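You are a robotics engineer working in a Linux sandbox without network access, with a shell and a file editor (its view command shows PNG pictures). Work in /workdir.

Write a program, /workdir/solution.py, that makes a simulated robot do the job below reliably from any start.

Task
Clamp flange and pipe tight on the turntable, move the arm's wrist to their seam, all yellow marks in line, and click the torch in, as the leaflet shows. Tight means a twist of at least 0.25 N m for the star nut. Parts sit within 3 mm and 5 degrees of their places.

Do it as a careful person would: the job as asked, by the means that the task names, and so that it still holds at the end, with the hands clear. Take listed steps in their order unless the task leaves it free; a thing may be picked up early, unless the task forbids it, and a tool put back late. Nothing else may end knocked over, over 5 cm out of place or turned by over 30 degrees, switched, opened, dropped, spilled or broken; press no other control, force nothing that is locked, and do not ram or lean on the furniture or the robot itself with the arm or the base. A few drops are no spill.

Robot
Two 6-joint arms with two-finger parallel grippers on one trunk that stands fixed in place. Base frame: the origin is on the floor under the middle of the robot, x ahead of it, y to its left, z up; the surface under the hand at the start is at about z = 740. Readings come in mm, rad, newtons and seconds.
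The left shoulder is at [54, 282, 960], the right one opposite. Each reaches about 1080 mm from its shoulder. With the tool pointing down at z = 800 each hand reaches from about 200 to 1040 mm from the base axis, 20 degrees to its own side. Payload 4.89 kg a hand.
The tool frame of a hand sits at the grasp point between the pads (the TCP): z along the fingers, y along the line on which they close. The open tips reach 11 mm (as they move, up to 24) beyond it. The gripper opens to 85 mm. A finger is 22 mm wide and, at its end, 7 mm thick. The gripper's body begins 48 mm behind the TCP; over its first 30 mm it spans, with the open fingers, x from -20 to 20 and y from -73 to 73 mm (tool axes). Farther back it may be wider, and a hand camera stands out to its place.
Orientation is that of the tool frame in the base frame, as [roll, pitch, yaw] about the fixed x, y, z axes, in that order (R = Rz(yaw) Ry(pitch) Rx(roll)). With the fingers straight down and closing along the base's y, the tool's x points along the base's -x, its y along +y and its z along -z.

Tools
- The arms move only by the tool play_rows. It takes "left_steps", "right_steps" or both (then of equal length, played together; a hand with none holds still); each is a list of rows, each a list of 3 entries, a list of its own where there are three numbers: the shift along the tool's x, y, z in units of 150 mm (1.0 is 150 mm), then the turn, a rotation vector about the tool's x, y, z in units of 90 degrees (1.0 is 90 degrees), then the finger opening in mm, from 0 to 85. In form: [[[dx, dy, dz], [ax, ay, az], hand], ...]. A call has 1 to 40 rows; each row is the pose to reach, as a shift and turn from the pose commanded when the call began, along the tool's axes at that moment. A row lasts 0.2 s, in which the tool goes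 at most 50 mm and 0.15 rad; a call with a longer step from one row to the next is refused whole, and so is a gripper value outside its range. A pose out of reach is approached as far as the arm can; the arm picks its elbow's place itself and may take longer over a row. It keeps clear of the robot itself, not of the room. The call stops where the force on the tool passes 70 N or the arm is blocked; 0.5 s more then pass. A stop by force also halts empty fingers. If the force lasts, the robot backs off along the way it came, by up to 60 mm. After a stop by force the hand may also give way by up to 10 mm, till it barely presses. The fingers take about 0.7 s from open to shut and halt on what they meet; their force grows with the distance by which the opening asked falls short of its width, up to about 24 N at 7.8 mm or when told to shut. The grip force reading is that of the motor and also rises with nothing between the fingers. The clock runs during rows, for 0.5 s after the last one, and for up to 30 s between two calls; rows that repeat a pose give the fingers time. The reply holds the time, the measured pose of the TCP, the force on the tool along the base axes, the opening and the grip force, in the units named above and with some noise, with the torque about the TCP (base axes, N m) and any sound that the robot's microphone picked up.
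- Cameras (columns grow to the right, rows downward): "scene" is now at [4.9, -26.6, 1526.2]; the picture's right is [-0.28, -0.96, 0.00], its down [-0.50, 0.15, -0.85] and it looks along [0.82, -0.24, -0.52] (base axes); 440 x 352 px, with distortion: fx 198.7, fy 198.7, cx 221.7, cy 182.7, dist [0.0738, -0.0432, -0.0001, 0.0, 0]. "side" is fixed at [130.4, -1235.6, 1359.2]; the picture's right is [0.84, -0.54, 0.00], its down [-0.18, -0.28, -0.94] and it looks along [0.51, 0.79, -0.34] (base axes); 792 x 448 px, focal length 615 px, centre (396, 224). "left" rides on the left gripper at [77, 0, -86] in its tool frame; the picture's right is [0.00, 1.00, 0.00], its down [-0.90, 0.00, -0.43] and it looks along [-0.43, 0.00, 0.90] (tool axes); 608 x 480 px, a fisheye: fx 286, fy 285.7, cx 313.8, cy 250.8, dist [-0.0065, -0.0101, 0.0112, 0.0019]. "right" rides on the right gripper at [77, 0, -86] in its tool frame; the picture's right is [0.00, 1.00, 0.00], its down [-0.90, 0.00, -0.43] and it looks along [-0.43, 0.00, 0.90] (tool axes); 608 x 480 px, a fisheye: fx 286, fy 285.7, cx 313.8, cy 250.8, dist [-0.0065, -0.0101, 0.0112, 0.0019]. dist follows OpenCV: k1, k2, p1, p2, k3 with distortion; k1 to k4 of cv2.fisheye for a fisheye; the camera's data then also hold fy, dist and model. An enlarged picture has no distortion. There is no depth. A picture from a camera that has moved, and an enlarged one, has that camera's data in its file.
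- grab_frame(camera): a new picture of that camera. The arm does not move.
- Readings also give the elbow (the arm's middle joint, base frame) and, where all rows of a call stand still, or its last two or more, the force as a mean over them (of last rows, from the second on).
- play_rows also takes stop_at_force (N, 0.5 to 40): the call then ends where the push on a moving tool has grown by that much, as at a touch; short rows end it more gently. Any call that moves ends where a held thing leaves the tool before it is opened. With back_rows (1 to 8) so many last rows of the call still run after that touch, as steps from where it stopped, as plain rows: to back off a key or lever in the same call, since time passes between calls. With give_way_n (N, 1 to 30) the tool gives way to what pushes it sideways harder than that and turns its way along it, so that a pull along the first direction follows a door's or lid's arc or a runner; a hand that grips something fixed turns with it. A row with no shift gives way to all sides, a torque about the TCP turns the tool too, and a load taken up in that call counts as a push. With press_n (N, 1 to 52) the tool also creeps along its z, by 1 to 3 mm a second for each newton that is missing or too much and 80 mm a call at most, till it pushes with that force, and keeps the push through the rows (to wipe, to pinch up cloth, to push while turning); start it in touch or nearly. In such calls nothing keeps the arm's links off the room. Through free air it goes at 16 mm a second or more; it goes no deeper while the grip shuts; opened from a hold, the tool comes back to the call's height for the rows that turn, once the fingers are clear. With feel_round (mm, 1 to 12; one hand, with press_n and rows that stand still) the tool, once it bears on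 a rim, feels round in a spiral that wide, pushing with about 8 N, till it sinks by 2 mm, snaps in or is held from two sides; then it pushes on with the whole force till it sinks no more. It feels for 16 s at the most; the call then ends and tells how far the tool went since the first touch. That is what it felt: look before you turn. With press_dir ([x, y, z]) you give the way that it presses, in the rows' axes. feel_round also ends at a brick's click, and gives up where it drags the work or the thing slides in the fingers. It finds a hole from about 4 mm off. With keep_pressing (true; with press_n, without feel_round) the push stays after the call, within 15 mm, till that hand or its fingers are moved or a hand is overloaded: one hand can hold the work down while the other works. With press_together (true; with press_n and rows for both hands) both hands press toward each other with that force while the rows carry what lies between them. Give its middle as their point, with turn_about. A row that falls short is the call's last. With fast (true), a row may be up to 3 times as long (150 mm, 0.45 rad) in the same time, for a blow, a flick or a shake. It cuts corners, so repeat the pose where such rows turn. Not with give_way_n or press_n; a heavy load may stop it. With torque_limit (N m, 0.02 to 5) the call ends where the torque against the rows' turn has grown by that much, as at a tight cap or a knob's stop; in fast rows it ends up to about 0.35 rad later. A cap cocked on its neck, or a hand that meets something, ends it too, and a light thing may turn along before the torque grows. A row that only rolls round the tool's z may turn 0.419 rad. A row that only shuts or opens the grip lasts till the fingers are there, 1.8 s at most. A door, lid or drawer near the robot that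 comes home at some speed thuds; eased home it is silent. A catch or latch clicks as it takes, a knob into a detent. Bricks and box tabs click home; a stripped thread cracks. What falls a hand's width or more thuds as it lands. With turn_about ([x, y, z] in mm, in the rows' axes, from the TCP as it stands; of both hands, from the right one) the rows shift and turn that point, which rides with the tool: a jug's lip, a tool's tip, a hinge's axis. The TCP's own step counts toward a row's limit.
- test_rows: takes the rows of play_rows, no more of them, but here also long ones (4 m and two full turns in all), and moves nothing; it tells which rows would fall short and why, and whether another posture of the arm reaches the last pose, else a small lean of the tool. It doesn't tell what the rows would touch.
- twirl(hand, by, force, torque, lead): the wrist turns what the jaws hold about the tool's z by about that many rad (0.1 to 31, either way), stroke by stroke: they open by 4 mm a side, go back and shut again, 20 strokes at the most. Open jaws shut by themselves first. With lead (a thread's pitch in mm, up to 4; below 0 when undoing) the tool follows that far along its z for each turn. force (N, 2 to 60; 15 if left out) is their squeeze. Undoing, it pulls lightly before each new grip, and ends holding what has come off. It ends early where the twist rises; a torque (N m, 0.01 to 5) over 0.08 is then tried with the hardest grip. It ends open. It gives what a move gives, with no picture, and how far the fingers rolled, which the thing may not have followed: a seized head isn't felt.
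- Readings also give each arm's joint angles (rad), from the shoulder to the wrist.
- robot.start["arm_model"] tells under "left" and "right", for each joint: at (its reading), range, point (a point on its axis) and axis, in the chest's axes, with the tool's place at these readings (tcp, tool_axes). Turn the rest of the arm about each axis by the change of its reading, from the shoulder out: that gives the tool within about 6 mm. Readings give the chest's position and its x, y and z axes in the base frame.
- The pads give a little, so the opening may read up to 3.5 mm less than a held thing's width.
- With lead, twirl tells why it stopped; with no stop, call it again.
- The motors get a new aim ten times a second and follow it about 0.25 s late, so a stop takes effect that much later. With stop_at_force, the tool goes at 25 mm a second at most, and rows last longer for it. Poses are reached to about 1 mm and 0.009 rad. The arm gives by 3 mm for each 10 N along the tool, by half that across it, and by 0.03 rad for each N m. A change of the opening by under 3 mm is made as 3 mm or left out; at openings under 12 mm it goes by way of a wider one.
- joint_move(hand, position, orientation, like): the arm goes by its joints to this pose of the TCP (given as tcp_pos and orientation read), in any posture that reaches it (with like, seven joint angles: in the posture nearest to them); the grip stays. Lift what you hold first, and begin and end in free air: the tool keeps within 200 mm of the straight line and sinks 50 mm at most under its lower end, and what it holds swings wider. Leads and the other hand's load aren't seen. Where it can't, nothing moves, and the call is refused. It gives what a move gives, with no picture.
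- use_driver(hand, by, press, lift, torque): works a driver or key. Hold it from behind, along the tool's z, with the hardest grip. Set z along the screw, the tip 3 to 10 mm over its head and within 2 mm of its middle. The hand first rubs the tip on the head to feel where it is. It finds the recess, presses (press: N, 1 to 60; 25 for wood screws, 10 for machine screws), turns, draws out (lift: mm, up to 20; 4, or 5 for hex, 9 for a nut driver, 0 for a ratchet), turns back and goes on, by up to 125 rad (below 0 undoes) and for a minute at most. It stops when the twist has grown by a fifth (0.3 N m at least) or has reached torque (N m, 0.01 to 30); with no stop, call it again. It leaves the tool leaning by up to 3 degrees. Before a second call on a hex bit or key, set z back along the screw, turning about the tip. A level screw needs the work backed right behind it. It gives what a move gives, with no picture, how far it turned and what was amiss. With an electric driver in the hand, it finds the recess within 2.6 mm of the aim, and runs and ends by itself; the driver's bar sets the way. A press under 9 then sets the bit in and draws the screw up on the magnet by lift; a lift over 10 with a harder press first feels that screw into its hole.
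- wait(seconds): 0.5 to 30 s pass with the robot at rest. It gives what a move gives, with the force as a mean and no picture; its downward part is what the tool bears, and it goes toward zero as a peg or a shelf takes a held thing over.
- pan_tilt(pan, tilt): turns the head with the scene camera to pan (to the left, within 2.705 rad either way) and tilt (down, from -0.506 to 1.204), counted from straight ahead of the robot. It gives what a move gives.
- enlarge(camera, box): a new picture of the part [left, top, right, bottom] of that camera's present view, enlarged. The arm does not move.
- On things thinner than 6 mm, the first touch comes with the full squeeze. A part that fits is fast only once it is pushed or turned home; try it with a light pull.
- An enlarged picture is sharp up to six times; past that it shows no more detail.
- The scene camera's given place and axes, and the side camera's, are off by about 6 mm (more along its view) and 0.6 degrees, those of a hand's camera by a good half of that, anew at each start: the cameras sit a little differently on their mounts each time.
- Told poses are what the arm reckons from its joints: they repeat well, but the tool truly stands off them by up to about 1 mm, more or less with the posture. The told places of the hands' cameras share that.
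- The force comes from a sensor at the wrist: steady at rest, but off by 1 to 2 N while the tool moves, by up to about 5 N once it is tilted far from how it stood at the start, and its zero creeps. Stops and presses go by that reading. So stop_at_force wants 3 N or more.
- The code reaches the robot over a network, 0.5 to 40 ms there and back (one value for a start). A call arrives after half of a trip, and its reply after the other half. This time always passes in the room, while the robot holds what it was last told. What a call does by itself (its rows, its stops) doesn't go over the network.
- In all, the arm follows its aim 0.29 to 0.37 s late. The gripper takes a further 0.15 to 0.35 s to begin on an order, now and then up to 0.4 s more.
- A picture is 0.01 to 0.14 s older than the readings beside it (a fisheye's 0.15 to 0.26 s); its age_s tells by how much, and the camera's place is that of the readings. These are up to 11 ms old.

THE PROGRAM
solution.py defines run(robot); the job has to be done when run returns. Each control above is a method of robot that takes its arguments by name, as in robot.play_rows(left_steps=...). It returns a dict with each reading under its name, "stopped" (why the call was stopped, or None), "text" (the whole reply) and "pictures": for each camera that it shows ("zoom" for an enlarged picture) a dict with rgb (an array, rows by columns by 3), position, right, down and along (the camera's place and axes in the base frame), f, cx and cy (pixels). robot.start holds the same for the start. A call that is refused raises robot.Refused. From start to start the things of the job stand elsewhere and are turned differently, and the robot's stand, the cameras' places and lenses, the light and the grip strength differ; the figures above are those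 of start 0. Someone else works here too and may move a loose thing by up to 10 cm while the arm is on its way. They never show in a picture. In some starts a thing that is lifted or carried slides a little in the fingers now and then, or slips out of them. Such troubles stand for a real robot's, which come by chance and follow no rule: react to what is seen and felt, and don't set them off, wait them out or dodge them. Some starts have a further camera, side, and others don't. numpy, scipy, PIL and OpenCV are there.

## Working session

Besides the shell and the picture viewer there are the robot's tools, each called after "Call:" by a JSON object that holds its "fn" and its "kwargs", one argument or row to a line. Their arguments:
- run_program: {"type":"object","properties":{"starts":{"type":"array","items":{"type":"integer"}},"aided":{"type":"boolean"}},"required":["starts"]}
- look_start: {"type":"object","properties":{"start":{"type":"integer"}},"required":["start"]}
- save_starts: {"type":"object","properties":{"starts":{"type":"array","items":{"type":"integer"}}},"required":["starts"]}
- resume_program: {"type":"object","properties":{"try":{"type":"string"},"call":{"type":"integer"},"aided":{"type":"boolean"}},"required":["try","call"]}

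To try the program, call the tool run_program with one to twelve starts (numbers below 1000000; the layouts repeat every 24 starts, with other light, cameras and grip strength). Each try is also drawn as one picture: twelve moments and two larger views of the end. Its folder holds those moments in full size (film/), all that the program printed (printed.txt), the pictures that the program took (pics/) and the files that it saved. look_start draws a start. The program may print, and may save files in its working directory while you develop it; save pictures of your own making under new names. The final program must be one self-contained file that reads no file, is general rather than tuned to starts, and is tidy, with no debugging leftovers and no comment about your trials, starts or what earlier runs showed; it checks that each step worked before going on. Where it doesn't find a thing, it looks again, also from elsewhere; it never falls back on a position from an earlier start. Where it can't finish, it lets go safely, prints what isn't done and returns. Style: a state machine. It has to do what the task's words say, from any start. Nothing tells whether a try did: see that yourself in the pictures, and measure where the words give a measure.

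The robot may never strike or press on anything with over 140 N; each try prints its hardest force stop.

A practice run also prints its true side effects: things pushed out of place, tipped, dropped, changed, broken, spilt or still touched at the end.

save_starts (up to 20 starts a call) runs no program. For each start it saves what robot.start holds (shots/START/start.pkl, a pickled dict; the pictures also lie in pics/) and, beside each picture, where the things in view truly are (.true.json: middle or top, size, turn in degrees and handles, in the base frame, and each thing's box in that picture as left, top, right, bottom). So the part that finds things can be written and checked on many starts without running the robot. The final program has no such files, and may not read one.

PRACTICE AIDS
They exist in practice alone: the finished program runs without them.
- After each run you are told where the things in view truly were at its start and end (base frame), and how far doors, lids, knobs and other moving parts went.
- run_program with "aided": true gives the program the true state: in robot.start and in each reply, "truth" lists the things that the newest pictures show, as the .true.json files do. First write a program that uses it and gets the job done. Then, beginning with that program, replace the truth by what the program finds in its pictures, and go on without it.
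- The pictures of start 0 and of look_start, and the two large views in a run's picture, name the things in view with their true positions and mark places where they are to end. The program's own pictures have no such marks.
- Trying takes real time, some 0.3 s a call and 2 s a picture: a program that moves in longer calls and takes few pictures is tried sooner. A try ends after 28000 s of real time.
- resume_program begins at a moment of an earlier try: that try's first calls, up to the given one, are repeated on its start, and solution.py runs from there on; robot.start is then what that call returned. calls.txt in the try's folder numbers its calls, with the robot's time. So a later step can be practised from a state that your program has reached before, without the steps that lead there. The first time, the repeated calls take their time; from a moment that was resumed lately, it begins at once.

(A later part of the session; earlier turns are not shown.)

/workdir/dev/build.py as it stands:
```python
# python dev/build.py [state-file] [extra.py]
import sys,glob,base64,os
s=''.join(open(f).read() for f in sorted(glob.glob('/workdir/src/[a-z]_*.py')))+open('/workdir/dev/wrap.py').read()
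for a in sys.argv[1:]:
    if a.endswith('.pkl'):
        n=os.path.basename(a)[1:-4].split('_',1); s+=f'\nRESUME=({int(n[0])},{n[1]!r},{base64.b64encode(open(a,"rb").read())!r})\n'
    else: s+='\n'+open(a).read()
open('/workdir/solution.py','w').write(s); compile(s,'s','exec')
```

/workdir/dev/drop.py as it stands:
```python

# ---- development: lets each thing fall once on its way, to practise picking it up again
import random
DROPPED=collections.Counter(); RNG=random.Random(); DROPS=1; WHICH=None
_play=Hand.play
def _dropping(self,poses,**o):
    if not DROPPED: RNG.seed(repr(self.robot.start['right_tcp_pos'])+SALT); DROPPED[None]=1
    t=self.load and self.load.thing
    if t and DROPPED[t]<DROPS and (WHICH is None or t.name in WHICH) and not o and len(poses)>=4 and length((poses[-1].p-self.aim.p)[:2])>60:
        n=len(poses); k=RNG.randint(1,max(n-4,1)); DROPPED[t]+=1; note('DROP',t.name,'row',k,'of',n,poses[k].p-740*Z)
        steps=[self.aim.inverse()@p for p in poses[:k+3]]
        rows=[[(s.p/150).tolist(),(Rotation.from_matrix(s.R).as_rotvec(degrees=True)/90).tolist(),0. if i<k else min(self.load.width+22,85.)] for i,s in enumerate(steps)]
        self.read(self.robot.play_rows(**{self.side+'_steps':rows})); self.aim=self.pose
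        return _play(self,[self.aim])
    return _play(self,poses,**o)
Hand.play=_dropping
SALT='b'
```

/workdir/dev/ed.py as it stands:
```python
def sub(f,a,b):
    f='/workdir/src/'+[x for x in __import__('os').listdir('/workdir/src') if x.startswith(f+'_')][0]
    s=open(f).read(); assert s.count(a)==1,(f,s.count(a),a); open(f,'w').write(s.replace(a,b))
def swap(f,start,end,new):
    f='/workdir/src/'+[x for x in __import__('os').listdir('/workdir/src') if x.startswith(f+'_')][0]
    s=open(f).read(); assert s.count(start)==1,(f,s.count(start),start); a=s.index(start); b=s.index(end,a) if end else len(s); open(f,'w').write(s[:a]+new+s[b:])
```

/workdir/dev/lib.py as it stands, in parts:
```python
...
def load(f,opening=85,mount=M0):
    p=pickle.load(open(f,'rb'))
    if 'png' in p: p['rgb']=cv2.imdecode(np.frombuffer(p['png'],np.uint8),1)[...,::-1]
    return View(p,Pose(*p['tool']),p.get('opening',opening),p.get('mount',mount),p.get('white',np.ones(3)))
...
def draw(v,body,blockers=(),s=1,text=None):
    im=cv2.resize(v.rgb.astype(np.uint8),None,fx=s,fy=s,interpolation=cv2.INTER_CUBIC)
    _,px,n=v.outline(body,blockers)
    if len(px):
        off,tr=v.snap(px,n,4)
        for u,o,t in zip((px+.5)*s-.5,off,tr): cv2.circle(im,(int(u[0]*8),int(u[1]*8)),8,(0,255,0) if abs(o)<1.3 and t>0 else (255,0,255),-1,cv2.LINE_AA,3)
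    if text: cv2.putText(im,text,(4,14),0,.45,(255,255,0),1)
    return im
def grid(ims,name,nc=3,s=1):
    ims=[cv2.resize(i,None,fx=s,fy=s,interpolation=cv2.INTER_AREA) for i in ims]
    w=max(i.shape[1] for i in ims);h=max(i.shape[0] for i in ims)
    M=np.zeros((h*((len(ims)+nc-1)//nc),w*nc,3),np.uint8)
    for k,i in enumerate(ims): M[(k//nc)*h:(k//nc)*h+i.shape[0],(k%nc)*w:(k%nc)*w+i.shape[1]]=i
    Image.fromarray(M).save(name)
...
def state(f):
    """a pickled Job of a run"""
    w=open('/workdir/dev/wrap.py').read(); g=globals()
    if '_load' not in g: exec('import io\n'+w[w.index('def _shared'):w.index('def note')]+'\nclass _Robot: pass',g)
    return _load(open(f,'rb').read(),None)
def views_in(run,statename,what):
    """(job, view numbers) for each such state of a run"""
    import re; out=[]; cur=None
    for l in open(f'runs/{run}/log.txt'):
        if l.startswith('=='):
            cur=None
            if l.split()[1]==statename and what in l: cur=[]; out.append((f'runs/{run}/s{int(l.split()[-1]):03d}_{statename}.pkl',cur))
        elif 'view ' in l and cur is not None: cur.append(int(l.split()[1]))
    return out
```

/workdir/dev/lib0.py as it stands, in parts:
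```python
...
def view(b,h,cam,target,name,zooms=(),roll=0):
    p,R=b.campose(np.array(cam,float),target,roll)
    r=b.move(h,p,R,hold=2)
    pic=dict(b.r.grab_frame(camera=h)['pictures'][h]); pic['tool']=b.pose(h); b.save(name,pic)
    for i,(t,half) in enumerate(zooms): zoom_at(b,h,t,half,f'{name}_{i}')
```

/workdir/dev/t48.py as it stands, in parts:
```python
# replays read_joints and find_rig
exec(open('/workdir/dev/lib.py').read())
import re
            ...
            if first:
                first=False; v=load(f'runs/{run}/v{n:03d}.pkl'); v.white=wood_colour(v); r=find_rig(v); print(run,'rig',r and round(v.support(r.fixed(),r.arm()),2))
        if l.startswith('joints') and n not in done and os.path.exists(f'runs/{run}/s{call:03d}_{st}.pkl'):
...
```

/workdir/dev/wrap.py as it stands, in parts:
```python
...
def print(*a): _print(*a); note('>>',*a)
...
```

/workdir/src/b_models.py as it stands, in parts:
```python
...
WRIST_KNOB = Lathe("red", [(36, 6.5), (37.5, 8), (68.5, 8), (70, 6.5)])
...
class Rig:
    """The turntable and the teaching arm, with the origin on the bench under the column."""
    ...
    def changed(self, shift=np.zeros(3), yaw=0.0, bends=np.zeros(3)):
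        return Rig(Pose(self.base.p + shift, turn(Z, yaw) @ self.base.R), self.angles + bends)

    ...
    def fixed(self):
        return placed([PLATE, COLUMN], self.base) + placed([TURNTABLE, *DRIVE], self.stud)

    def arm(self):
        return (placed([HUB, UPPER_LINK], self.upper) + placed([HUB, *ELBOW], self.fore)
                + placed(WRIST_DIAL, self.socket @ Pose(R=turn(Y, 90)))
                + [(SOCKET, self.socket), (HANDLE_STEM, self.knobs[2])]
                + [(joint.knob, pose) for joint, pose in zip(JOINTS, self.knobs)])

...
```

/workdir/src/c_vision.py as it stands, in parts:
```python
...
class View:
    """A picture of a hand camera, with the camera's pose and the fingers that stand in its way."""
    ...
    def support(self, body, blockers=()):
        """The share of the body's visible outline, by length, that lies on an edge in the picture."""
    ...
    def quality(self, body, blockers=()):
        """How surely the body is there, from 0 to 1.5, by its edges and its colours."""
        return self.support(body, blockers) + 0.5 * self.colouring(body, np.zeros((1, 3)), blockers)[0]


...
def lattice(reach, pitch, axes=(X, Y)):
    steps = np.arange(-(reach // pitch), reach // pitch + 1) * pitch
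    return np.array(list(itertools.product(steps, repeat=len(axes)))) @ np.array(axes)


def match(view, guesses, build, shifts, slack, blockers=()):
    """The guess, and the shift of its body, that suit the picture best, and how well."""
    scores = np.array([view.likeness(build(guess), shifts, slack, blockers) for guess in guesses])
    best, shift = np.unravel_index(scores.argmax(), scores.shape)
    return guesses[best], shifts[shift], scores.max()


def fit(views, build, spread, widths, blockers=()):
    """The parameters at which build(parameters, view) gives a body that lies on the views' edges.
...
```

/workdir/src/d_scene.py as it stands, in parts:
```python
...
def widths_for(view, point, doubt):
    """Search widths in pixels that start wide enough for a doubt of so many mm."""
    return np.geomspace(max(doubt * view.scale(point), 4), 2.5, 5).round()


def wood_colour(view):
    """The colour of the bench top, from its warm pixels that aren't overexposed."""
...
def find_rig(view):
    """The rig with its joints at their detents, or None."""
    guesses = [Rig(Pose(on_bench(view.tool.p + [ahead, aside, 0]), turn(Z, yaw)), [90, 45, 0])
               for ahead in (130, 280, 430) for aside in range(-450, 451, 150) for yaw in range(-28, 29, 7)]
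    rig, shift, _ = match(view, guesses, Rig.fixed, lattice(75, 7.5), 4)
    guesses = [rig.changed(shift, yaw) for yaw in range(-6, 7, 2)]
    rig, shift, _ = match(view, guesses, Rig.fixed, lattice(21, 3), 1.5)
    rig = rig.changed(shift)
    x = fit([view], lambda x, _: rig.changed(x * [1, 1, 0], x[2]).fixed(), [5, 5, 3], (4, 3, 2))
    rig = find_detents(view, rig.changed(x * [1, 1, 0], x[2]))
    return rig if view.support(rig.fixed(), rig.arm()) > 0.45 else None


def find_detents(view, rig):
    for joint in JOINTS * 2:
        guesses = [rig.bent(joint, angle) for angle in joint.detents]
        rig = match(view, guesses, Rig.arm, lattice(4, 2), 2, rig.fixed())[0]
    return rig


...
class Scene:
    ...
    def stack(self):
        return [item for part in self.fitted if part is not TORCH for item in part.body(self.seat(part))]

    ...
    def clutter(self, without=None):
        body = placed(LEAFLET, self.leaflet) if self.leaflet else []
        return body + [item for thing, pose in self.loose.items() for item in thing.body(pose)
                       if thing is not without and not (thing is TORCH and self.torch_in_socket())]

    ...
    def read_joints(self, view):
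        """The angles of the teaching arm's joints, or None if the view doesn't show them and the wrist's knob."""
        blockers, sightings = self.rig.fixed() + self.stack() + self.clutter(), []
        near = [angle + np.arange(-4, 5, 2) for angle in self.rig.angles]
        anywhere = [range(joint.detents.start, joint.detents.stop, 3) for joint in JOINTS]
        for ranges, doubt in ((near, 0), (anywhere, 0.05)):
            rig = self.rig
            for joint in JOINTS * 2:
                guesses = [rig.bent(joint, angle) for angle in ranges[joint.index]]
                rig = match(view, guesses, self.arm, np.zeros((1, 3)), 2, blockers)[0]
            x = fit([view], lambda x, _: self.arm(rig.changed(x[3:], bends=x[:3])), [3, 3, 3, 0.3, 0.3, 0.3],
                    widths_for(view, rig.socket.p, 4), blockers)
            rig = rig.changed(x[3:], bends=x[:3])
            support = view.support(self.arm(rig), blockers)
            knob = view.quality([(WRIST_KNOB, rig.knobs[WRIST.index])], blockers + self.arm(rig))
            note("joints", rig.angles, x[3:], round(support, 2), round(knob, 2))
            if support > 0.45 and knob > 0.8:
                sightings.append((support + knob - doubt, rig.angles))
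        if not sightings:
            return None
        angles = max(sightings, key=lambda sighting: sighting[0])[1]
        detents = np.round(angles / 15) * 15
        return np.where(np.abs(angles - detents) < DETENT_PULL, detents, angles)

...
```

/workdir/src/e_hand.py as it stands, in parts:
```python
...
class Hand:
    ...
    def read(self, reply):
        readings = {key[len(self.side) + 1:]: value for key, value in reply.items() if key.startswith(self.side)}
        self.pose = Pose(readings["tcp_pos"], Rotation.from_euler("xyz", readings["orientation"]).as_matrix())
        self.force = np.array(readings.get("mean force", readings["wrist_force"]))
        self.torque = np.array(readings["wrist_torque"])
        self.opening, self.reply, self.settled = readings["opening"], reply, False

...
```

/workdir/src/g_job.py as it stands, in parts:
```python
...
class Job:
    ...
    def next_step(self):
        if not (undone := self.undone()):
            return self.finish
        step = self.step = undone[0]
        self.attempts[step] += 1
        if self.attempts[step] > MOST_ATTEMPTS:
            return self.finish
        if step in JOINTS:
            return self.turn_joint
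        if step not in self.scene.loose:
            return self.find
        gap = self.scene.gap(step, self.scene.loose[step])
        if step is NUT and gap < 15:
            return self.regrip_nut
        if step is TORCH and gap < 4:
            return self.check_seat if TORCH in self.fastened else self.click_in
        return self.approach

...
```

View /workdir/my/t49_020_start30.png

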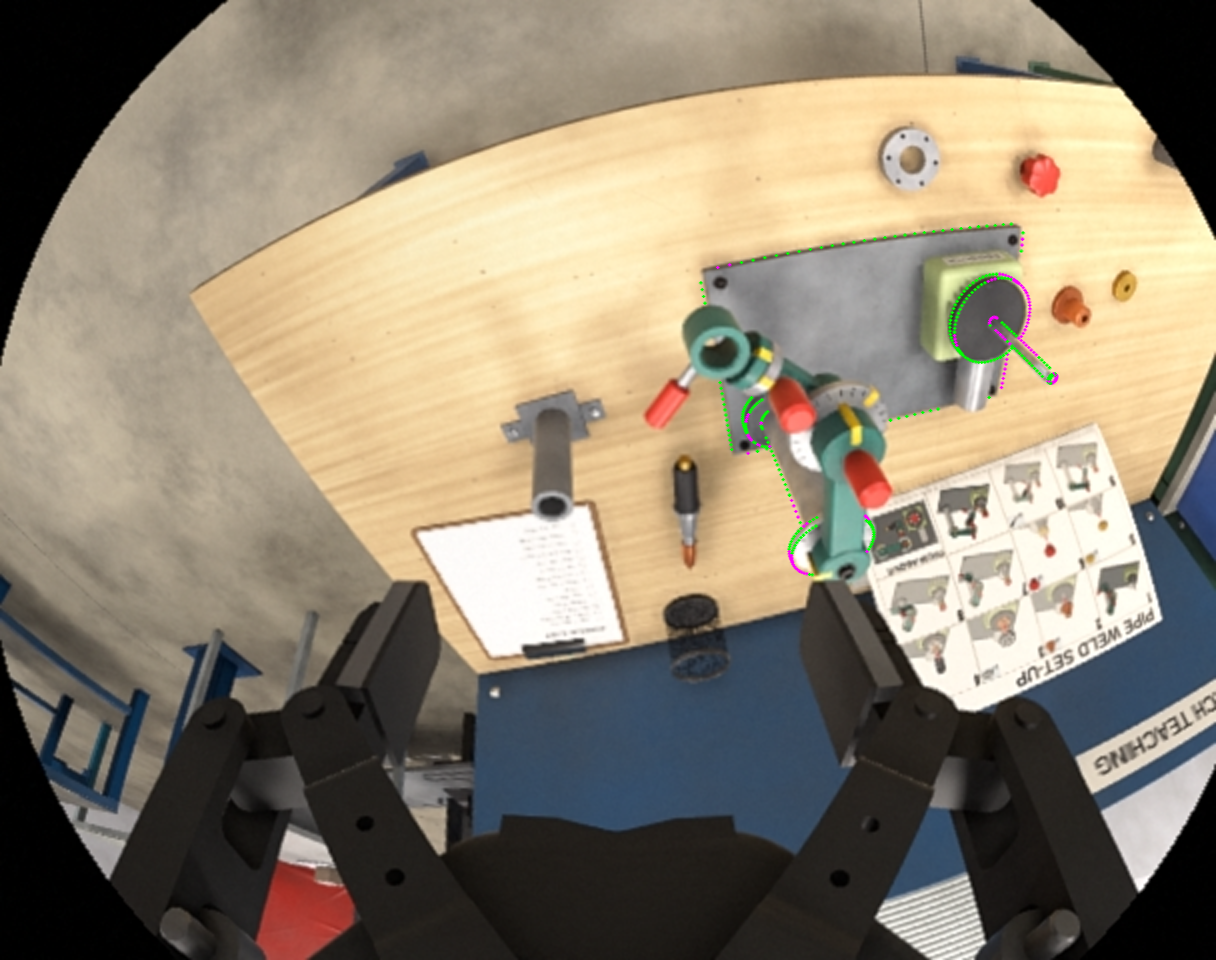

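```bash
cd /workdir && export OMP_NUM_THREADS=1 && python - <<'E'
exec(open('dev/ed.py').read())
swap('d','''    x = fit([view], lambda x, _: rig.changed(x * [1, 1, 0], x[2]).fixed()''','\n\ndef find_detents','''    x = fit([view], lambda x, _: rig.changed(x[:3], x[3]).fixed(), [5, 5, 8, 3], (4, 3, 3, 2))
    rig = find_detents(view, rig.changed(x[:3], x[3]))
    return rig.changed(-x[2] * Z) if view.support(rig.fixed(), rig.arm()) > 0.45 else None
''')
E
cat > dev/t49.py <<'E'
exec(open('/workdir/dev/lib.py').read())
import re
new=View.support
for run in sys.argv[2:]:
    n=[int(l.split()[1]) for l in open(f'runs/{run}/log.txt') if 'view ' in l][0]; S=[]
    v=load(f'runs/{run}/v{n:03d}.pkl'); v.white=wood_colour(v); View.support=lambda *a:S.append(new(*a)) or 1; r=find_rig(v)
    rng=np.random.default_rng(0); wrong=[]
    for k in range(12):
        w=r.changed(rng.uniform(-1,1,3)*[150,250,0],rng.uniform(-20,20)); w,s,_=match(v,[w],Rig.fixed,lattice(21,3),1.5); w=w.changed(s)
        x = fit([v], lambda x, _: w.changed(x[:3], x[3]).fixed(), [5, 5, 8, 3], (4, 3, 3, 2)); w=w.changed(x[:3],x[3]); wrong.append(new(v,w.fixed(),w.arm()))
    cal=[l for l in open(f'runs/{run}/log.txt') if l.startswith('calibrated right')][0]; p=np.array(eval(re.findall(r'\[.*?\]',cal)[1]))
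    print(run,'new %.2f wrong max %.2f'%(S[0],max(wrong)),r.base.p-p,r.angles,flush=True)
E
(timeout 550 python dev/t49.py a 020_start20 020_start21 020_start22 020_start23 020_start41 020_start42 021_start0 021_start2 021_start3 021_start5 > my/a.txt 2>&1 &  timeout 550 python dev/t49.py b 020_start25 020_start26 020_start29 020_start30 020_start43 020_start56 021_start6 021_start7 021_start8 021_start9 021_start10 021_start11 > my/b.txt 2>&1; wait); cat my/a.txt my/b.txt
```

```text
020_start20 new 0.78 wrong max 0.34 [-1.23 -0.5  -0.43] [90. 45.  0.]
020_start21 new 0.81 wrong max 0.26 [ 4.58 -3.6   0.15] [90. 45.  0.]
020_start22 new 0.76 wrong max 0.32 [-6.01  4.21 -0.55] [90. 45.  0.]
020_start23 new 0.68 wrong max 0.28 [-0.18 -6.1   0.2 ] [90. 45.  0.]
020_start41 new 0.78 wrong max 0.28 [ 2.1  -3.43  0.31] [90. 45.  0.]
020_start42 new 0.81 wrong max 0.30 [-0.95  3.84 -0.48] [90. 45.  0.]
021_start0 new 0.72 wrong max 0.36 [3.47 0.62 0.04] [90. 45.  0.]
021_start2 new 0.73 wrong max 0.34 [ 3.92 -6.99  0.1 ] [90. 45.  0.]
021_start3 new 0.69 wrong max 0.30 [ 1.69 -1.58 -0.17] [90. 45.  0.]
021_start5 new 0.72 wrong max 0.25 [-0.82 -0.44 -0.07] [90. 45.  0.]
020_start25 new 0.65 wrong max 0.30 [ 2.71 -2.82  0.58] [90. 45.  0.]
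020_start26 new 0.70 wrong max 0.30 [-3.37 -4.9  -0.07] [90. 45.  0.]
020_start29 new 0.74 wrong max 0.29 [4.03 2.88 0.34] [90. 45.  0.]
020_start30 new 0.75 wrong max 0.32 [ 3.44 -5.13  0.19] [90. 45.  0.]
020_start43 new 0.71 wrong max 0.31 [ 3.91 -2.1   0.1 ] [90. 45.  0.]
020_start56 new 0.72 wrong max 0.34 [ 2.67 -1.47  0.05] [90. 45.  0.]
021_start6 new 0.72 wrong max 0.35 [8.23 3.36 0.37] [90. 45.  0.]
021_start7 new 0.75 wrong max 0.31 [0.42 5.97 0.38] [90. 45.  0.]
021_start8 new 0.68 wrong max 0.28 [-3.69 -2.06  0.22] [90. 45.  0.]
021_start9 new 0.72 wrong max 0.32 [ 3.45 -4.55 -0.14] [90. 45.  0.]
021_start10 new 0.75 wrong max 0.34 [ 0.87 -1.96 -0.08] [90. 45.  0.]
021_start11 new 0.72 wrong max 0.29 [-5.47  0.17  0.21] [90. 45.  0.]
```

```bash
cd /workdir && export OMP_NUM_THREADS=1 && cat > dev/t50.py <<'E'
exec(open('/workdir/dev/lib.py').read())
ims=[]; note=lambda *a:None
for run,n,a in (('020_start42',177,[90,90,45]),('020_start25',169,[90,90,45]),('020_start41',181,[0,90,45]),('020_start23',157,[90,90,45])):
    f=[s for s,vs in views_in(run,'turn_joint','') if n in vs][0]; J=state(f); v=load(f'runs/{run}/v{n:03d}.pkl'); S=J.scene; rig=Rig(S.rig.base,a); bl=rig.fixed()+S.stack()+S.clutter()
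    ims.append(draw(v,S.arm(rig),bl)); out=[]
    for b in [np.zeros(3)]+[k*e for e in np.eye(3) for k in (-15,15)]:
        r=rig.changed(bends=b); x = fit([v], lambda x, _: S.arm(r.changed(x[3:], bends=x[:3])), [3, 3, 3, 0.3, 0.3, 0.3], widths_for(v, r.socket.p, 4), bl); r=r.changed(x[3:],bends=x[:3])
        out.append('%.2f/%.2f'%(v.support(S.arm(r),bl),v.quality([(WRIST_KNOB, r.knobs[2])], bl + S.arm(r))))
    print(run,n,out)
grid(ims,'my/t50.png',2)
E
python dev/t50.py
```

```text
020_start42 177 ['0.42/1.31', '0.18/0.29', '0.17/0.03', '0.27/0.17', '0.28/0.08', '0.34/0.42', '0.32/0.00']
020_start25 169 ['0.44/1.16', '0.19/0.24', '0.14/0.11', '0.30/0.12', '0.32/0.03', '0.38/0.49', '0.40/0.00']
020_start41 181 ['0.45/1.15', '0.16/0.28', '0.12/0.00', '0.29/0.14', '0.32/0.00', '0.39/0.40', '0.42/0.00']
020_start23 157 ['0.46/1.32', '0.21/0.24', '0.19/0.08', '0.30/0.19', '0.33/0.04', '0.38/0.44', '0.39/0.00']
```

View /workdir/my/t50.png

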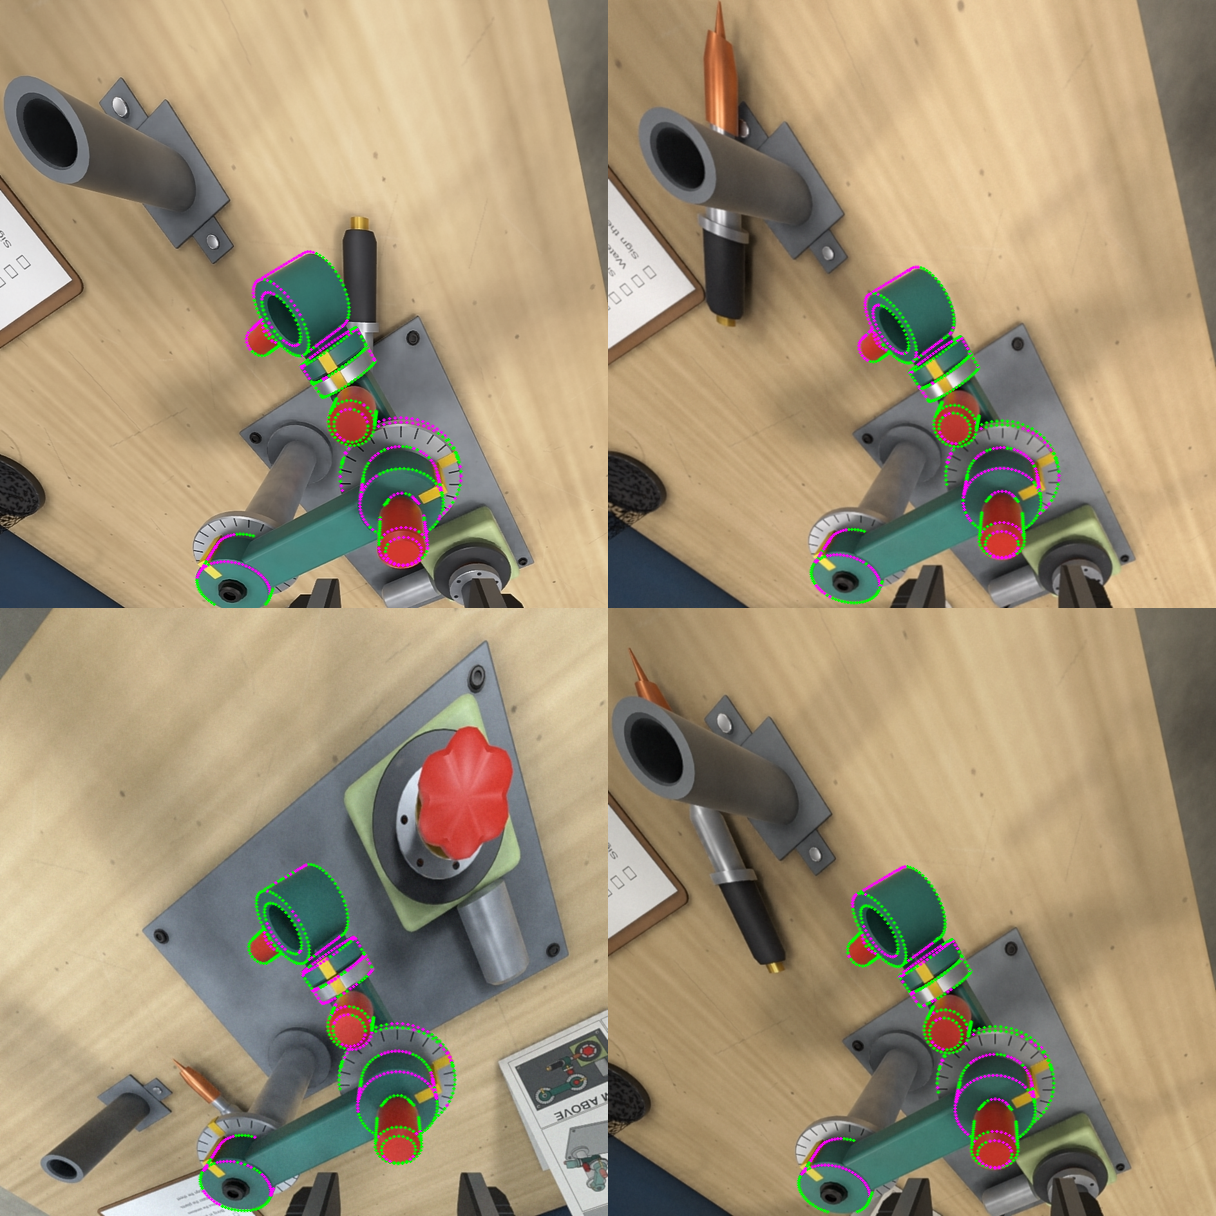

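```bash
cd /workdir && export OMP_NUM_THREADS=1 && python - <<'E'
exec(open('dev/ed.py').read())
sub('d','if support > 0.45 and knob > 0.8:','if support > 0.37 and knob > 0.8:')
E
(python -u dev/fake.py 0 1 2 3 4 5 6 7 8 9 > my/a.txt 2>&1 & python -u dev/fake.py 10 11 12 13 14 15 16 17 18 19 > my/b.txt 2>&1; wait); cat my/a.txt my/b.txt | cut -c1-220; sed -i "s/^SALT='b'/SALT='c'/" dev/drop.py; python dev/build.py dev/drop.py
```

```text
0 sim 242 cpu 2 mand:r25/-2/49 short8 flan:r25/3/80 short12 pipe:r12/4/56 wash:l25/-6/62->[810.  33.] wash:r12/7/62 star:r25/10/62->[707. 168.] star:r0/3/62 torc:r8/-55/49@28
1 sim 220 cpu 2 mand:r25/10/49 short8 flan:r25/9/80 short12 pipe:r25/-43/56 wash:r12/-4/62 star:r25/3/62->[777.  63.] star:r0/-5/62 torc:r15/107/49@46
2 sim 202 cpu 2 mand:r25/4/49 short8 flan:r25/2/80 short12 pipe:r12/-3/56 wash:r12/-2/62 star:r0/-3/62 torc:r16/-31/49@28
3 sim 227 cpu 4 mand:r25/-2/49 short8 flan:r25/5/80 short12 pipe:r12/11/56 wash:r12/2/62 star:r0/8/62 torc:r16/-102/44@-22->[ 782. -593.] torc:r0/123/49@28
4 sim 204 cpu 2 mand:r25/-3/49 short8 flan:r25/0/80 short12 pipe:r25/0/56 wash:r12/-1/62 star:r0/-5/62 torc:r0/-86/49@28
5 sim 209 cpu 2 mand:r25/-2/49 short8 flan:r25/8/80 short12 pipe:r12/6/56 wash:r12/8/62 star:r0/14/62 torc:r15/-77/49@45
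6 sim 224 cpu 2 mand:r25/-2/49 short8 flan:r25/8/80 short12 pipe:r12/6/56 wash:r25/1/62 star:r0/8/62 torc:r15/-1/49@31->[ 736. -470.] torc:r0/135/49@28
7 sim 211 cpu 2 mand:r25/7/49 short8 flan:r25/-12/80 short12 pipe:r25/1/56 wash:r12/7/62 star:r0/7/62 torc:r16/-164/49@42
8 sim 249 cpu 4 mand:r25/7/49 short8 flan:r25/-4/80 short12 pipe:r38/6/56->[755.  92.] pipe:r12/-3/56 wash:r12/3/62 star:l25/4/62->[756.  95.] star:r0/-2/62 torc:r17/35/44@-26->[ 830. -424.] torc:r17/69/49@32
9 sim 240 cpu 4 mand:r25/4/49 short8 flan:r25/3/80 short12 pipe:r25/9/56 wash:r25/5/62 star:l25/5/62->[777.  67.] star:r0/10/62 torc:r8/50/44@-22->[ 782. -494.] torc:r0/130/49@28
10 sim 229 cpu 2 mand:r25/-0/49 short8 flan:r25/-6/80 short12 pipe:r12/-5/56 wash:r12/4/62 star:l25/-3/62->[812.  32.] star:r0/7/62 torc:r17/130/49@59
11 sim 203 cpu 2 mand:r25/11/49 short8 flan:r25/-1/80 short12 pipe:r12/4/56 wash:r12/3/62 star:r0/3/62 torc:r0/-45/49@28
12 sim 220 cpu 2 mand:r25/-4/49 short8 flan:r25/45/80 short12 pipe:r12/7/56 wash:r12/3/62 star:r25/-1/62->[777.  68.] star:r0/-5/62 torc:r0/70/49@28
13 sim 237 cpu 2 mand:r25/9/49 short8 flan:r25/6/80 short12 pipe:l12/-7/56->[778.  81.] pipe:r12/-4/56 wash:r25/-9/62 star:r25/10/62->[777.  78.] star:r0/-4/62 torc:r16/84/49@55
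14 sim 226 cpu 2 mand:r25/9/49 short8 flan:r25/-2/80 short12 pipe:r38/-3/56->[705. 167.] pipe:r12/4/56 wash:r12/10/62 star:r0/1/62 torc:r0/-166/49@28
15 sim 241 cpu 2 mand:r38/-11/49->[740.  97.] mand:r25/-2/49 short8 flan:r25/-3/80 short12 pipe:l12/-4/56->[743. 100.] pipe:r12/-2/56 wash:r12/-1/62 star:r0/4/62 torc:r8/16/49@28
16 sim 219 cpu 2 mand:r25/4/49 short8 flan:r25/53/80 short12 pipe:r12/2/56 wash:r38/29/62->[808.  26.] wash:r12/-8/62 star:r0/7/62 torc:r16/-71/49@28
17 sim 229 cpu 2 mand:r25/-3/49 short8 flan:r25/-1/80 short12 pipe:r12/6/56 wash:r12/1/62 star:l0/-8/62->[780.  65.] star:r0/10/62 torc:r17/-32/49@24
18 sim 228 cpu 2 mand:r25/9/49 short8 flan:r25/1/80 short12 pipe:r12/3/56 wash:r12/4/62 star:l0/-11/62->[780.  65.] star:r0/10/62 torc:r0/121/49@28
19 sim 206 cpu 2 mand:r25/40/49 short8 flan:r25/8/80 short12 pipe:r12/11/56 wash:r12/3/62 star:r0/7/62 torc:r0/86/49@28
```

Call:
{"fn": "run_program", "kwargs": {
  "starts": [12,13,14,15,16,17,18,19]
}}

```text
start 12: the program ran to its end; ended at 614 s after 279 calls; force stops 0; side effects: none; picture: runs/022_start12/film.png
truly, at the start (base frame, mm): copper mandrel middle [713.0, -50.0, 758.0], turned -82.0 degrees; steel flange middle [837.0, -97.0, 746.0], turned -119.0 degrees; pipe stub middle [659.0, -267.0, 765.0], turned -170.0 degrees; brass clamp washer middle [689.0, 37.0, 745.0], turned -82.0 degrees; star nut middle [915.0, 114.0, 755.0], turned 130.0 degrees; teaching torch middle [752.0, -740.0, 756.0], turned 72.0 degrees; forearm middle [788.0, -452.0, 910.0], turned to 45.0 degrees (shut 15.0, open 120.0); wrist middle [743.0, -512.0, 901.0], turned to 0.0 degrees (shut 0.0, open 60.0); upper arm middle [855.0, -440.0, 945.0], turned to 90.0 degrees (shut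 -15.0, open 105.0)
truly, at the end (base frame, mm): copper mandrel middle [820.0, -230.0, 825.0], turned -105.0 degrees; steel flange middle [820.0, -230.0, 821.0], turned 124.0 degrees; pipe stub middle [819.0, -230.0, 852.0], turned -165.0 degrees; brass clamp washer middle [820.0, -230.0, 882.0], turned -37.0 degrees; star nut middle [933.0, 120.0, 755.0], turned 86.0 degrees; teaching torch middle [752.0, -740.0, 756.0], turned 72.0 degrees; wrist middle [743.0, -512.0, 901.0], turned to 0.0 degrees (shut 0.0, open 60.0); forearm middle [788.0, -452.0, 910.0], turned to 45.0 degrees (shut 15.0, open 120.0); upper arm middle [855.0, -440.0, 945.0], turned to 90.0 degrees (shut -15.0, open 105.0)
truly, parts that move: forearm turns from 15 (shut) to 120 (open) degrees: 45 at the start, 45 to 45 on the way, 45 at the end; wrist turns from 0 (shut) to 60 (open) degrees: 0 at the start, 0 to 0 on the way, 0 at the end; upper arm turns from -15 (shut) to 105 (open) degrees: 90 at the start, 90 to 90 on the way, 90 at the end
Not done: star nut, wrist, forearm, upper arm, torch
end: attempts {'mandrel': 3, 'flange': 3, 'pipe': 3, 'washer': 3, 'star nut': 15}

start 13: the program ran to its end; ended at 1154 s after 482 calls; force stops 0; side effects: none; picture: runs/022_start13/film.png
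truly, at the start (base frame, mm): copper mandrel middle [747.0, 86.0, 758.0], turned 79.0 degrees; steel flange middle [684.0, -47.0, 746.0], turned 135.0 degrees; pipe stub middle [947.0, 198.0, 765.0], turned 121.0 degrees; brass clamp washer middle [901.0, 71.0, 745.0], turned -89.0 degrees; star nut middle [866.0, 153.0, 755.0], turned 3.0 degrees; teaching torch middle [1032.0, -304.0, 756.0], turned 94.0 degrees; wrist middle [743.0, -362.0, 901.0], turned to 0.0 degrees (shut 0.0, open 60.0); forearm middle [788.0, -302.0, 910.0], turned to 45.0 degrees (shut 15.0, open 120.0); upper arm middle [856.0, -290.0, 945.0], turned to 90.0 degrees (shut -15.0, open 105.0)
truly, at the end (base frame, mm): copper mandrel middle [820.0, -80.0, 825.0], turned -68.0 degrees; steel flange middle [819.0, -80.0, 821.0], turned 134.0 degrees; pipe stub middle [956.0, 203.0, 757.0], turned 99.0 degrees; brass clamp washer middle [901.0, 71.0, 745.0], turned -89.0 degrees; star nut middle [908.0, 188.0, 755.0], turned 2.0 degrees; teaching torch middle [1032.0, -304.0, 756.0], turned 94.0 degrees; wrist middle [743.0, -362.0, 901.0], turned to 0.0 degrees (shut 0.0, open 60.0); forearm middle [788.0, -302.0, 910.0], turned to 45.0 degrees (shut 15.0, open 120.0); upper arm middle [856.0, -290.0, 945.0], turned to 90.0 degrees (shut -15.0, open 105.0)
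truly, parts that move: wrist turns from 0 (shut) to 60 (open) degrees: 0 at the start, 0 to 0 on the way, 0 at the end; forearm turns from 15 (shut) to 120 (open) degrees: 45 at the start, 45 to 45 on the way, 45 at the end; upper arm turns from -15 (shut) to 105 (open) degrees: 90 at the start, 90 to 90 on the way, 90 at the end
Not done: pipe, washer, star nut, wrist, forearm, upper arm, torch
end: attempts {'mandrel': 7, 'flange': 3, 'pipe': 15}

start 14: the program ran to its end; ended at 784 s after 341 calls; force stops 0; side effects: none; picture: runs/022_start14/film.png
truly, at the start (base frame, mm): copper mandrel middle [682.0, 34.0, 758.0], turned 18.0 degrees; steel flange middle [856.0, 174.0, 746.0], turned -104.0 degrees; pipe stub middle [810.0, 287.0, 765.0], turned -126.0 degrees; brass clamp washer middle [796.0, 36.0, 745.0], turned -122.0 degrees; star nut middle [673.0, -77.0, 755.0], turned 17.0 degrees; teaching torch middle [778.0, -494.0, 756.0], turned -118.0 degrees; forearm middle [788.0, -352.0, 910.0], turned to 45.0 degrees (shut 15.0, open 120.0); wrist middle [743.0, -412.0, 901.0], turned to 0.0 degrees (shut 0.0, open 60.0); upper arm middle [856.0, -340.0, 945.0], turned to 90.0 degrees (shut -15.0, open 105.0)
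truly, at the end (base frame, mm): copper mandrel middle [820.0, -130.0, 825.0], turned -5.0 degrees; steel flange middle [820.0, -130.0, 821.0], turned -68.0 degrees; pipe stub middle [819.0, -130.0, 852.0], turned -145.0 degrees; brass clamp washer middle [820.0, -130.0, 882.0], turned -130.0 degrees; star nut middle [820.0, -130.0, 902.0], turned -82.0 degrees; teaching torch middle [820.0, -218.0, 897.0], turned -149.0 degrees
truly, parts that move: forearm turns from 15 (shut) to 120 (open) degrees: 45 at the start, 44.7 to 90.4 on the way, 90.3 at the end; wrist turns from 0 (shut) to 60 (open) degrees: 0 at the start, 0 to 45.6 on the way, 45.4 at the end; upper arm turns from -15 (shut) to 105 (open) degrees: 90 at the start, -0.5 to 90.1 on the way, -0.2 at the end
end: attempts {'mandrel': 3, 'flange': 3, 'pipe': 3, 'washer': 3, 'star nut': 7, 'torch': 4}

start 15: the program ran to its end; ended at 1797 s after 386 calls; force stops 0; side effects: none; picture: runs/022_start15/film.png
truly, at the start (base frame, mm): copper mandrel middle [887.0, 233.0, 758.0], turned 88.0 degrees; steel flange middle [663.0, -19.0, 746.0], turned 101.0 degrees; pipe stub middle [977.0, 154.0, 765.0], turned -169.0 degrees; brass clamp washer middle [695.0, 176.0, 745.0], turned 95.0 degrees; star nut middle [821.0, 5.0, 755.0], turned 166.0 degrees; teaching torch middle [874.0, -625.0, 756.0], turned 141.0 degrees; forearm middle [788.0, -352.0, 910.0], turned to 45.0 degrees (shut 15.0, open 120.0); wrist middle [743.0, -412.0, 901.0], turned to 0.0 degrees (shut 0.0, open 60.0); upper arm middle [856.0, -340.0, 945.0], turned to 90.0 degrees (shut -15.0, open 105.0)
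truly, at the end (base frame, mm): copper mandrel middle [820.0, -130.0, 825.0], turned 64.0 degrees; steel flange middle [819.0, -131.0, 821.0], turned -122.0 degrees; pipe stub middle [819.0, -130.0, 852.0], turned 175.0 degrees; brass clamp washer middle [820.0, -130.0, 882.0], turned -106.0 degrees; star nut middle [787.0, -33.0, 760.0], turned -4.0 degrees; teaching torch middle [874.0, -625.0, 756.0], turned 141.0 degrees; wrist middle [743.0, -412.0, 901.0], turned to 0.0 degrees (shut 0.0, open 60.0); forearm middle [788.0, -352.0, 910.0], turned to 45.0 degrees (shut 15.0, open 120.0); upper arm middle [856.0, -340.0, 945.0], turned to 90.0 degrees (shut -15.0, open 105.0)
truly, parts that move: forearm turns from 15 (shut) to 120 (open) degrees: 45 at the start, 45 to 45 on the way, 45 at the end; wrist turns from 0 (shut) to 60 (open) degrees: 0 at the start, 0 to 0 on the way, 0 at the end; upper arm turns from -15 (shut) to 105 (open) degrees: 90 at the start, 90 to 90 on the way, 90 at the end
Not done: star nut, wrist, forearm, upper arm, torch
end: attempts {'mandrel': 3, 'flange': 4, 'pipe': 3, 'washer': 3, 'star nut': 15}

start 16: the program ran to its end; ended at 918 s after 413 calls; force stops 0; side effects: tp torch was dropped, not set down; tp flange was dropped, not set down; tp mandrel was dropped, not set down; picture: runs/022_start16/film.png
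truly, at the start (base frame, mm): copper mandrel middle [790.0, 172.0, 758.0], turned 42.0 degrees; steel flange middle [793.0, -1.0, 746.0], turned 31.0 degrees; pipe stub middle [718.0, 58.0, 765.0], turned 100.0 degrees; brass clamp washer middle [947.0, 62.0, 745.0], turned -9.0 degrees; star nut middle [655.0, -165.0, 755.0], turned 49.0 degrees; teaching torch middle [878.0, -500.0, 756.0], turned 48.0 degrees; wrist middle [743.0, -412.0, 901.0], turned to 0.0 degrees (shut 0.0, open 60.0); forearm middle [788.0, -352.0, 910.0], turned to 45.0 degrees (shut 15.0, open 120.0); upper arm middle [856.0, -340.0, 945.0], turned to 90.0 degrees (shut -15.0, open 105.0)
truly, at the end (base frame, mm): copper mandrel middle [820.0, -130.0, 825.0], turned 26.0 degrees; steel flange middle [820.0, -130.0, 821.0], turned 66.0 degrees; pipe stub middle [819.0, -130.0, 852.0], turned 21.0 degrees; brass clamp washer middle [820.0, -130.0, 882.0], turned 8.0 degrees; star nut middle [820.0, -130.0, 902.0], turned 8.0 degrees; teaching torch middle [820.0, -217.0, 897.0], turned -104.0 degrees
truly, parts that move: wrist turns from 0 (shut) to 60 (open) degrees: 0 at the start, 0 to 45.9 on the way, 45.4 at the end; forearm turns from 15 (shut) to 120 (open) degrees: 45 at the start, 44.5 to 90.2 on the way, 90.2 at the end; upper arm turns from -15 (shut) to 105 (open) degrees: 90 at the start, -0.5 to 90.1 on the way, -0.2 at the end
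end: attempts {'mandrel': 9, 'flange': 3, 'pipe': 6, 'washer': 3, 'star nut': 3, 'torch': 8}

start 17: the program ran to its end; ended at 542 s after 302 calls; force stops 0; side effects: tp mandrel was dropped, not set down; tp washer was dropped, not set down; tp pipe was dropped, not set down; picture: runs/022_start17/film.png
truly, at the start (base frame, mm): copper mandrel middle [877.0, 28.0, 758.0], turned 98.0 degrees; steel flange middle [816.0, 171.0, 746.0], turned -164.0 degrees; pipe stub middle [668.0, -207.0, 765.0], turned -103.0 degrees; brass clamp washer middle [774.0, 10.0, 745.0], turned -159.0 degrees; star nut middle [924.0, 204.0, 755.0], turned -12.0 degrees; teaching torch middle [945.0, -457.0, 756.0], turned 93.0 degrees; wrist middle [743.0, -412.0, 901.0], turned to 0.0 degrees (shut 0.0, open 60.0); forearm middle [788.0, -352.0, 910.0], turned to 45.0 degrees (shut 15.0, open 120.0); upper arm middle [856.0, -340.0, 945.0], turned to 90.0 degrees (shut -15.0, open 105.0)
truly, at the end (base frame, mm): copper mandrel middle [820.0, -130.0, 825.0], turned 91.0 degrees; steel flange middle [820.0, -130.0, 821.0], turned 177.0 degrees; pipe stub middle [820.0, -130.0, 852.0], turned -23.0 degrees; brass clamp washer middle [820.0, -130.0, 882.0], turned -74.0 degrees; star nut middle [875.0, 79.0, 755.0], turned 17.0 degrees; teaching torch middle [945.0, -457.0, 756.0], turned 93.0 degrees; wrist middle [743.0, -412.0, 901.0], turned to 0.0 degrees (shut 0.0, open 60.0); forearm middle [788.0, -352.0, 910.0], turned to 45.0 degrees (shut 15.0, open 120.0); upper arm middle [856.0, -340.0, 945.0], turned to 90.0 degrees (shut -15.0, open 105.0)
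truly, parts that move: wrist turns from 0 (shut) to 60 (open) degrees: 0 at the start, 0 to 0 on the way, 0 at the end; forearm turns from 15 (shut) to 120 (open) degrees: 45 at the start, 45 to 45 on the way, 45 at the end; upper arm turns from -15 (shut) to 105 (open) degrees: 90 at the start, 90 to 90 on the way, 90 at the end
Not done: star nut, wrist, forearm, upper arm, torch
end: attempts {'mandrel': 3, 'flange': 3, 'pipe': 4, 'washer': 5, 'star nut': 15}

start 18: the program ran to its end; ended at 518 s after 244 calls; force stops 0; side effects: tp pipe on the floor; picture: runs/022_start18/film.png
truly, at the start (base frame, mm): copper mandrel middle [832.0, 162.0, 758.0], turned -70.0 degrees; steel flange middle [896.0, 34.0, 746.0], turned 4.0 degrees; pipe stub middle [707.0, 23.0, 765.0], turned -53.0 degrees; brass clamp washer middle [716.0, -125.0, 745.0], turned 100.0 degrees; star nut middle [921.0, 207.0, 755.0], turned -24.0 degrees; teaching torch middle [810.0, -390.0, 761.0], turned -179.0 degrees; forearm middle [788.0, -352.0, 910.0], turned to 45.0 degrees (shut 15.0, open 120.0); wrist middle [743.0, -412.0, 901.0], turned to 0.0 degrees (shut 0.0, open 60.0); upper arm middle [856.0, -340.0, 945.0], turned to 90.0 degrees (shut -15.0, open 105.0)
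truly, at the end (base frame, mm): copper mandrel middle [820.0, -130.0, 825.0], turned -84.0 degrees; steel flange middle [820.0, -130.0, 821.0], turned 71.0 degrees; pipe stub middle [256.0, -256.0, 25.0], turned 16.0 degrees; brass clamp washer middle [716.0, -125.0, 745.0], turned 100.0 degrees; star nut middle [921.0, 207.0, 755.0], turned -24.0 degrees; teaching torch middle [810.0, -390.0, 761.0], turned -179.0 degrees; wrist middle [743.0, -412.0, 901.0], turned to 0.0 degrees (shut 0.0, open 60.0); forearm middle [788.0, -352.0, 910.0], turned to 45.0 degrees (shut 15.0, open 120.0); upper arm middle [856.0, -340.0, 945.0], turned to 90.0 degrees (shut -15.0, open 105.0)
truly, parts that move: forearm turns from 15 (shut) to 120 (open) degrees: 45 at the start, 45 to 45 on the way, 45 at the end; wrist turns from 0 (shut) to 60 (open) degrees: 0 at the start, 0 to 0 on the way, 0 at the end; upper arm turns from -15 (shut) to 105 (open) degrees: 90 at the start, 90 to 90 on the way, 90 at the end
Not done: pipe, washer, star nut, wrist, forearm, upper arm, torch
end: attempts {'mandrel': 3, 'flange': 3, 'pipe': 15}

start 19: the program ran to its end; ended at 829 s after 348 calls; force stops 0; side effects: tp torch was dropped, not set down; tp washer was dropped, not set down; tp pipe was dropped, not set down; tp flange was dropped, not set down; tp mandrel was dropped, not set down; picture: runs/022_start19/film.png
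truly, at the start (base frame, mm): copper mandrel middle [964.0, -59.0, 758.0], turned -175.0 degrees; steel flange middle [931.0, 96.0, 746.0], turned -135.0 degrees; pipe stub middle [771.0, 150.0, 765.0], turned -25.0 degrees; brass clamp washer middle [678.0, 140.0, 745.0], turned 150.0 degrees; star nut middle [729.0, -186.0, 755.0], turned -149.0 degrees; teaching torch middle [761.0, -549.0, 756.0], turned 70.0 degrees; wrist middle [743.0, -462.0, 901.0], turned to 0.0 degrees (shut 0.0, open 60.0); forearm middle [788.0, -402.0, 910.0], turned to 45.0 degrees (shut 15.0, open 120.0); upper arm middle [856.0, -390.0, 945.0], turned to 90.0 degrees (shut -15.0, open 105.0)
truly, at the end (base frame, mm): copper mandrel middle [820.0, -180.0, 825.0], turned -174.0 degrees; steel flange middle [820.0, -180.0, 821.0], turned -47.0 degrees; pipe stub middle [819.0, -180.0, 852.0], turned -99.0 degrees; brass clamp washer middle [820.0, -180.0, 882.0], turned 141.0 degrees; star nut middle [820.0, -180.0, 902.0], turned -79.0 degrees; teaching torch middle [820.0, -267.0, 897.0], turned -37.0 degrees; wrist middle [829.0, -278.0, 893.0], turned to 45.4 degrees (shut 0.0, open 60.0)
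truly, parts that move: wrist turns from 0 (shut) to 60 (open) degrees: 0 at the start, 0 to 45.6 on the way, 45.4 at the end; forearm turns from 15 (shut) to 120 (open) degrees: 45 at the start, 44.2 to 90.4 on the way, 90.3 at the end; upper arm turns from -15 (shut) to 105 (open) degrees: 90 at the start, -0.6 to 90.5 on the way, -0.2 at the end
end: attempts {'mandrel': 3, 'flange': 3, 'pipe': 4, 'washer': 3, 'star nut': 4, 'torch': 4}
```

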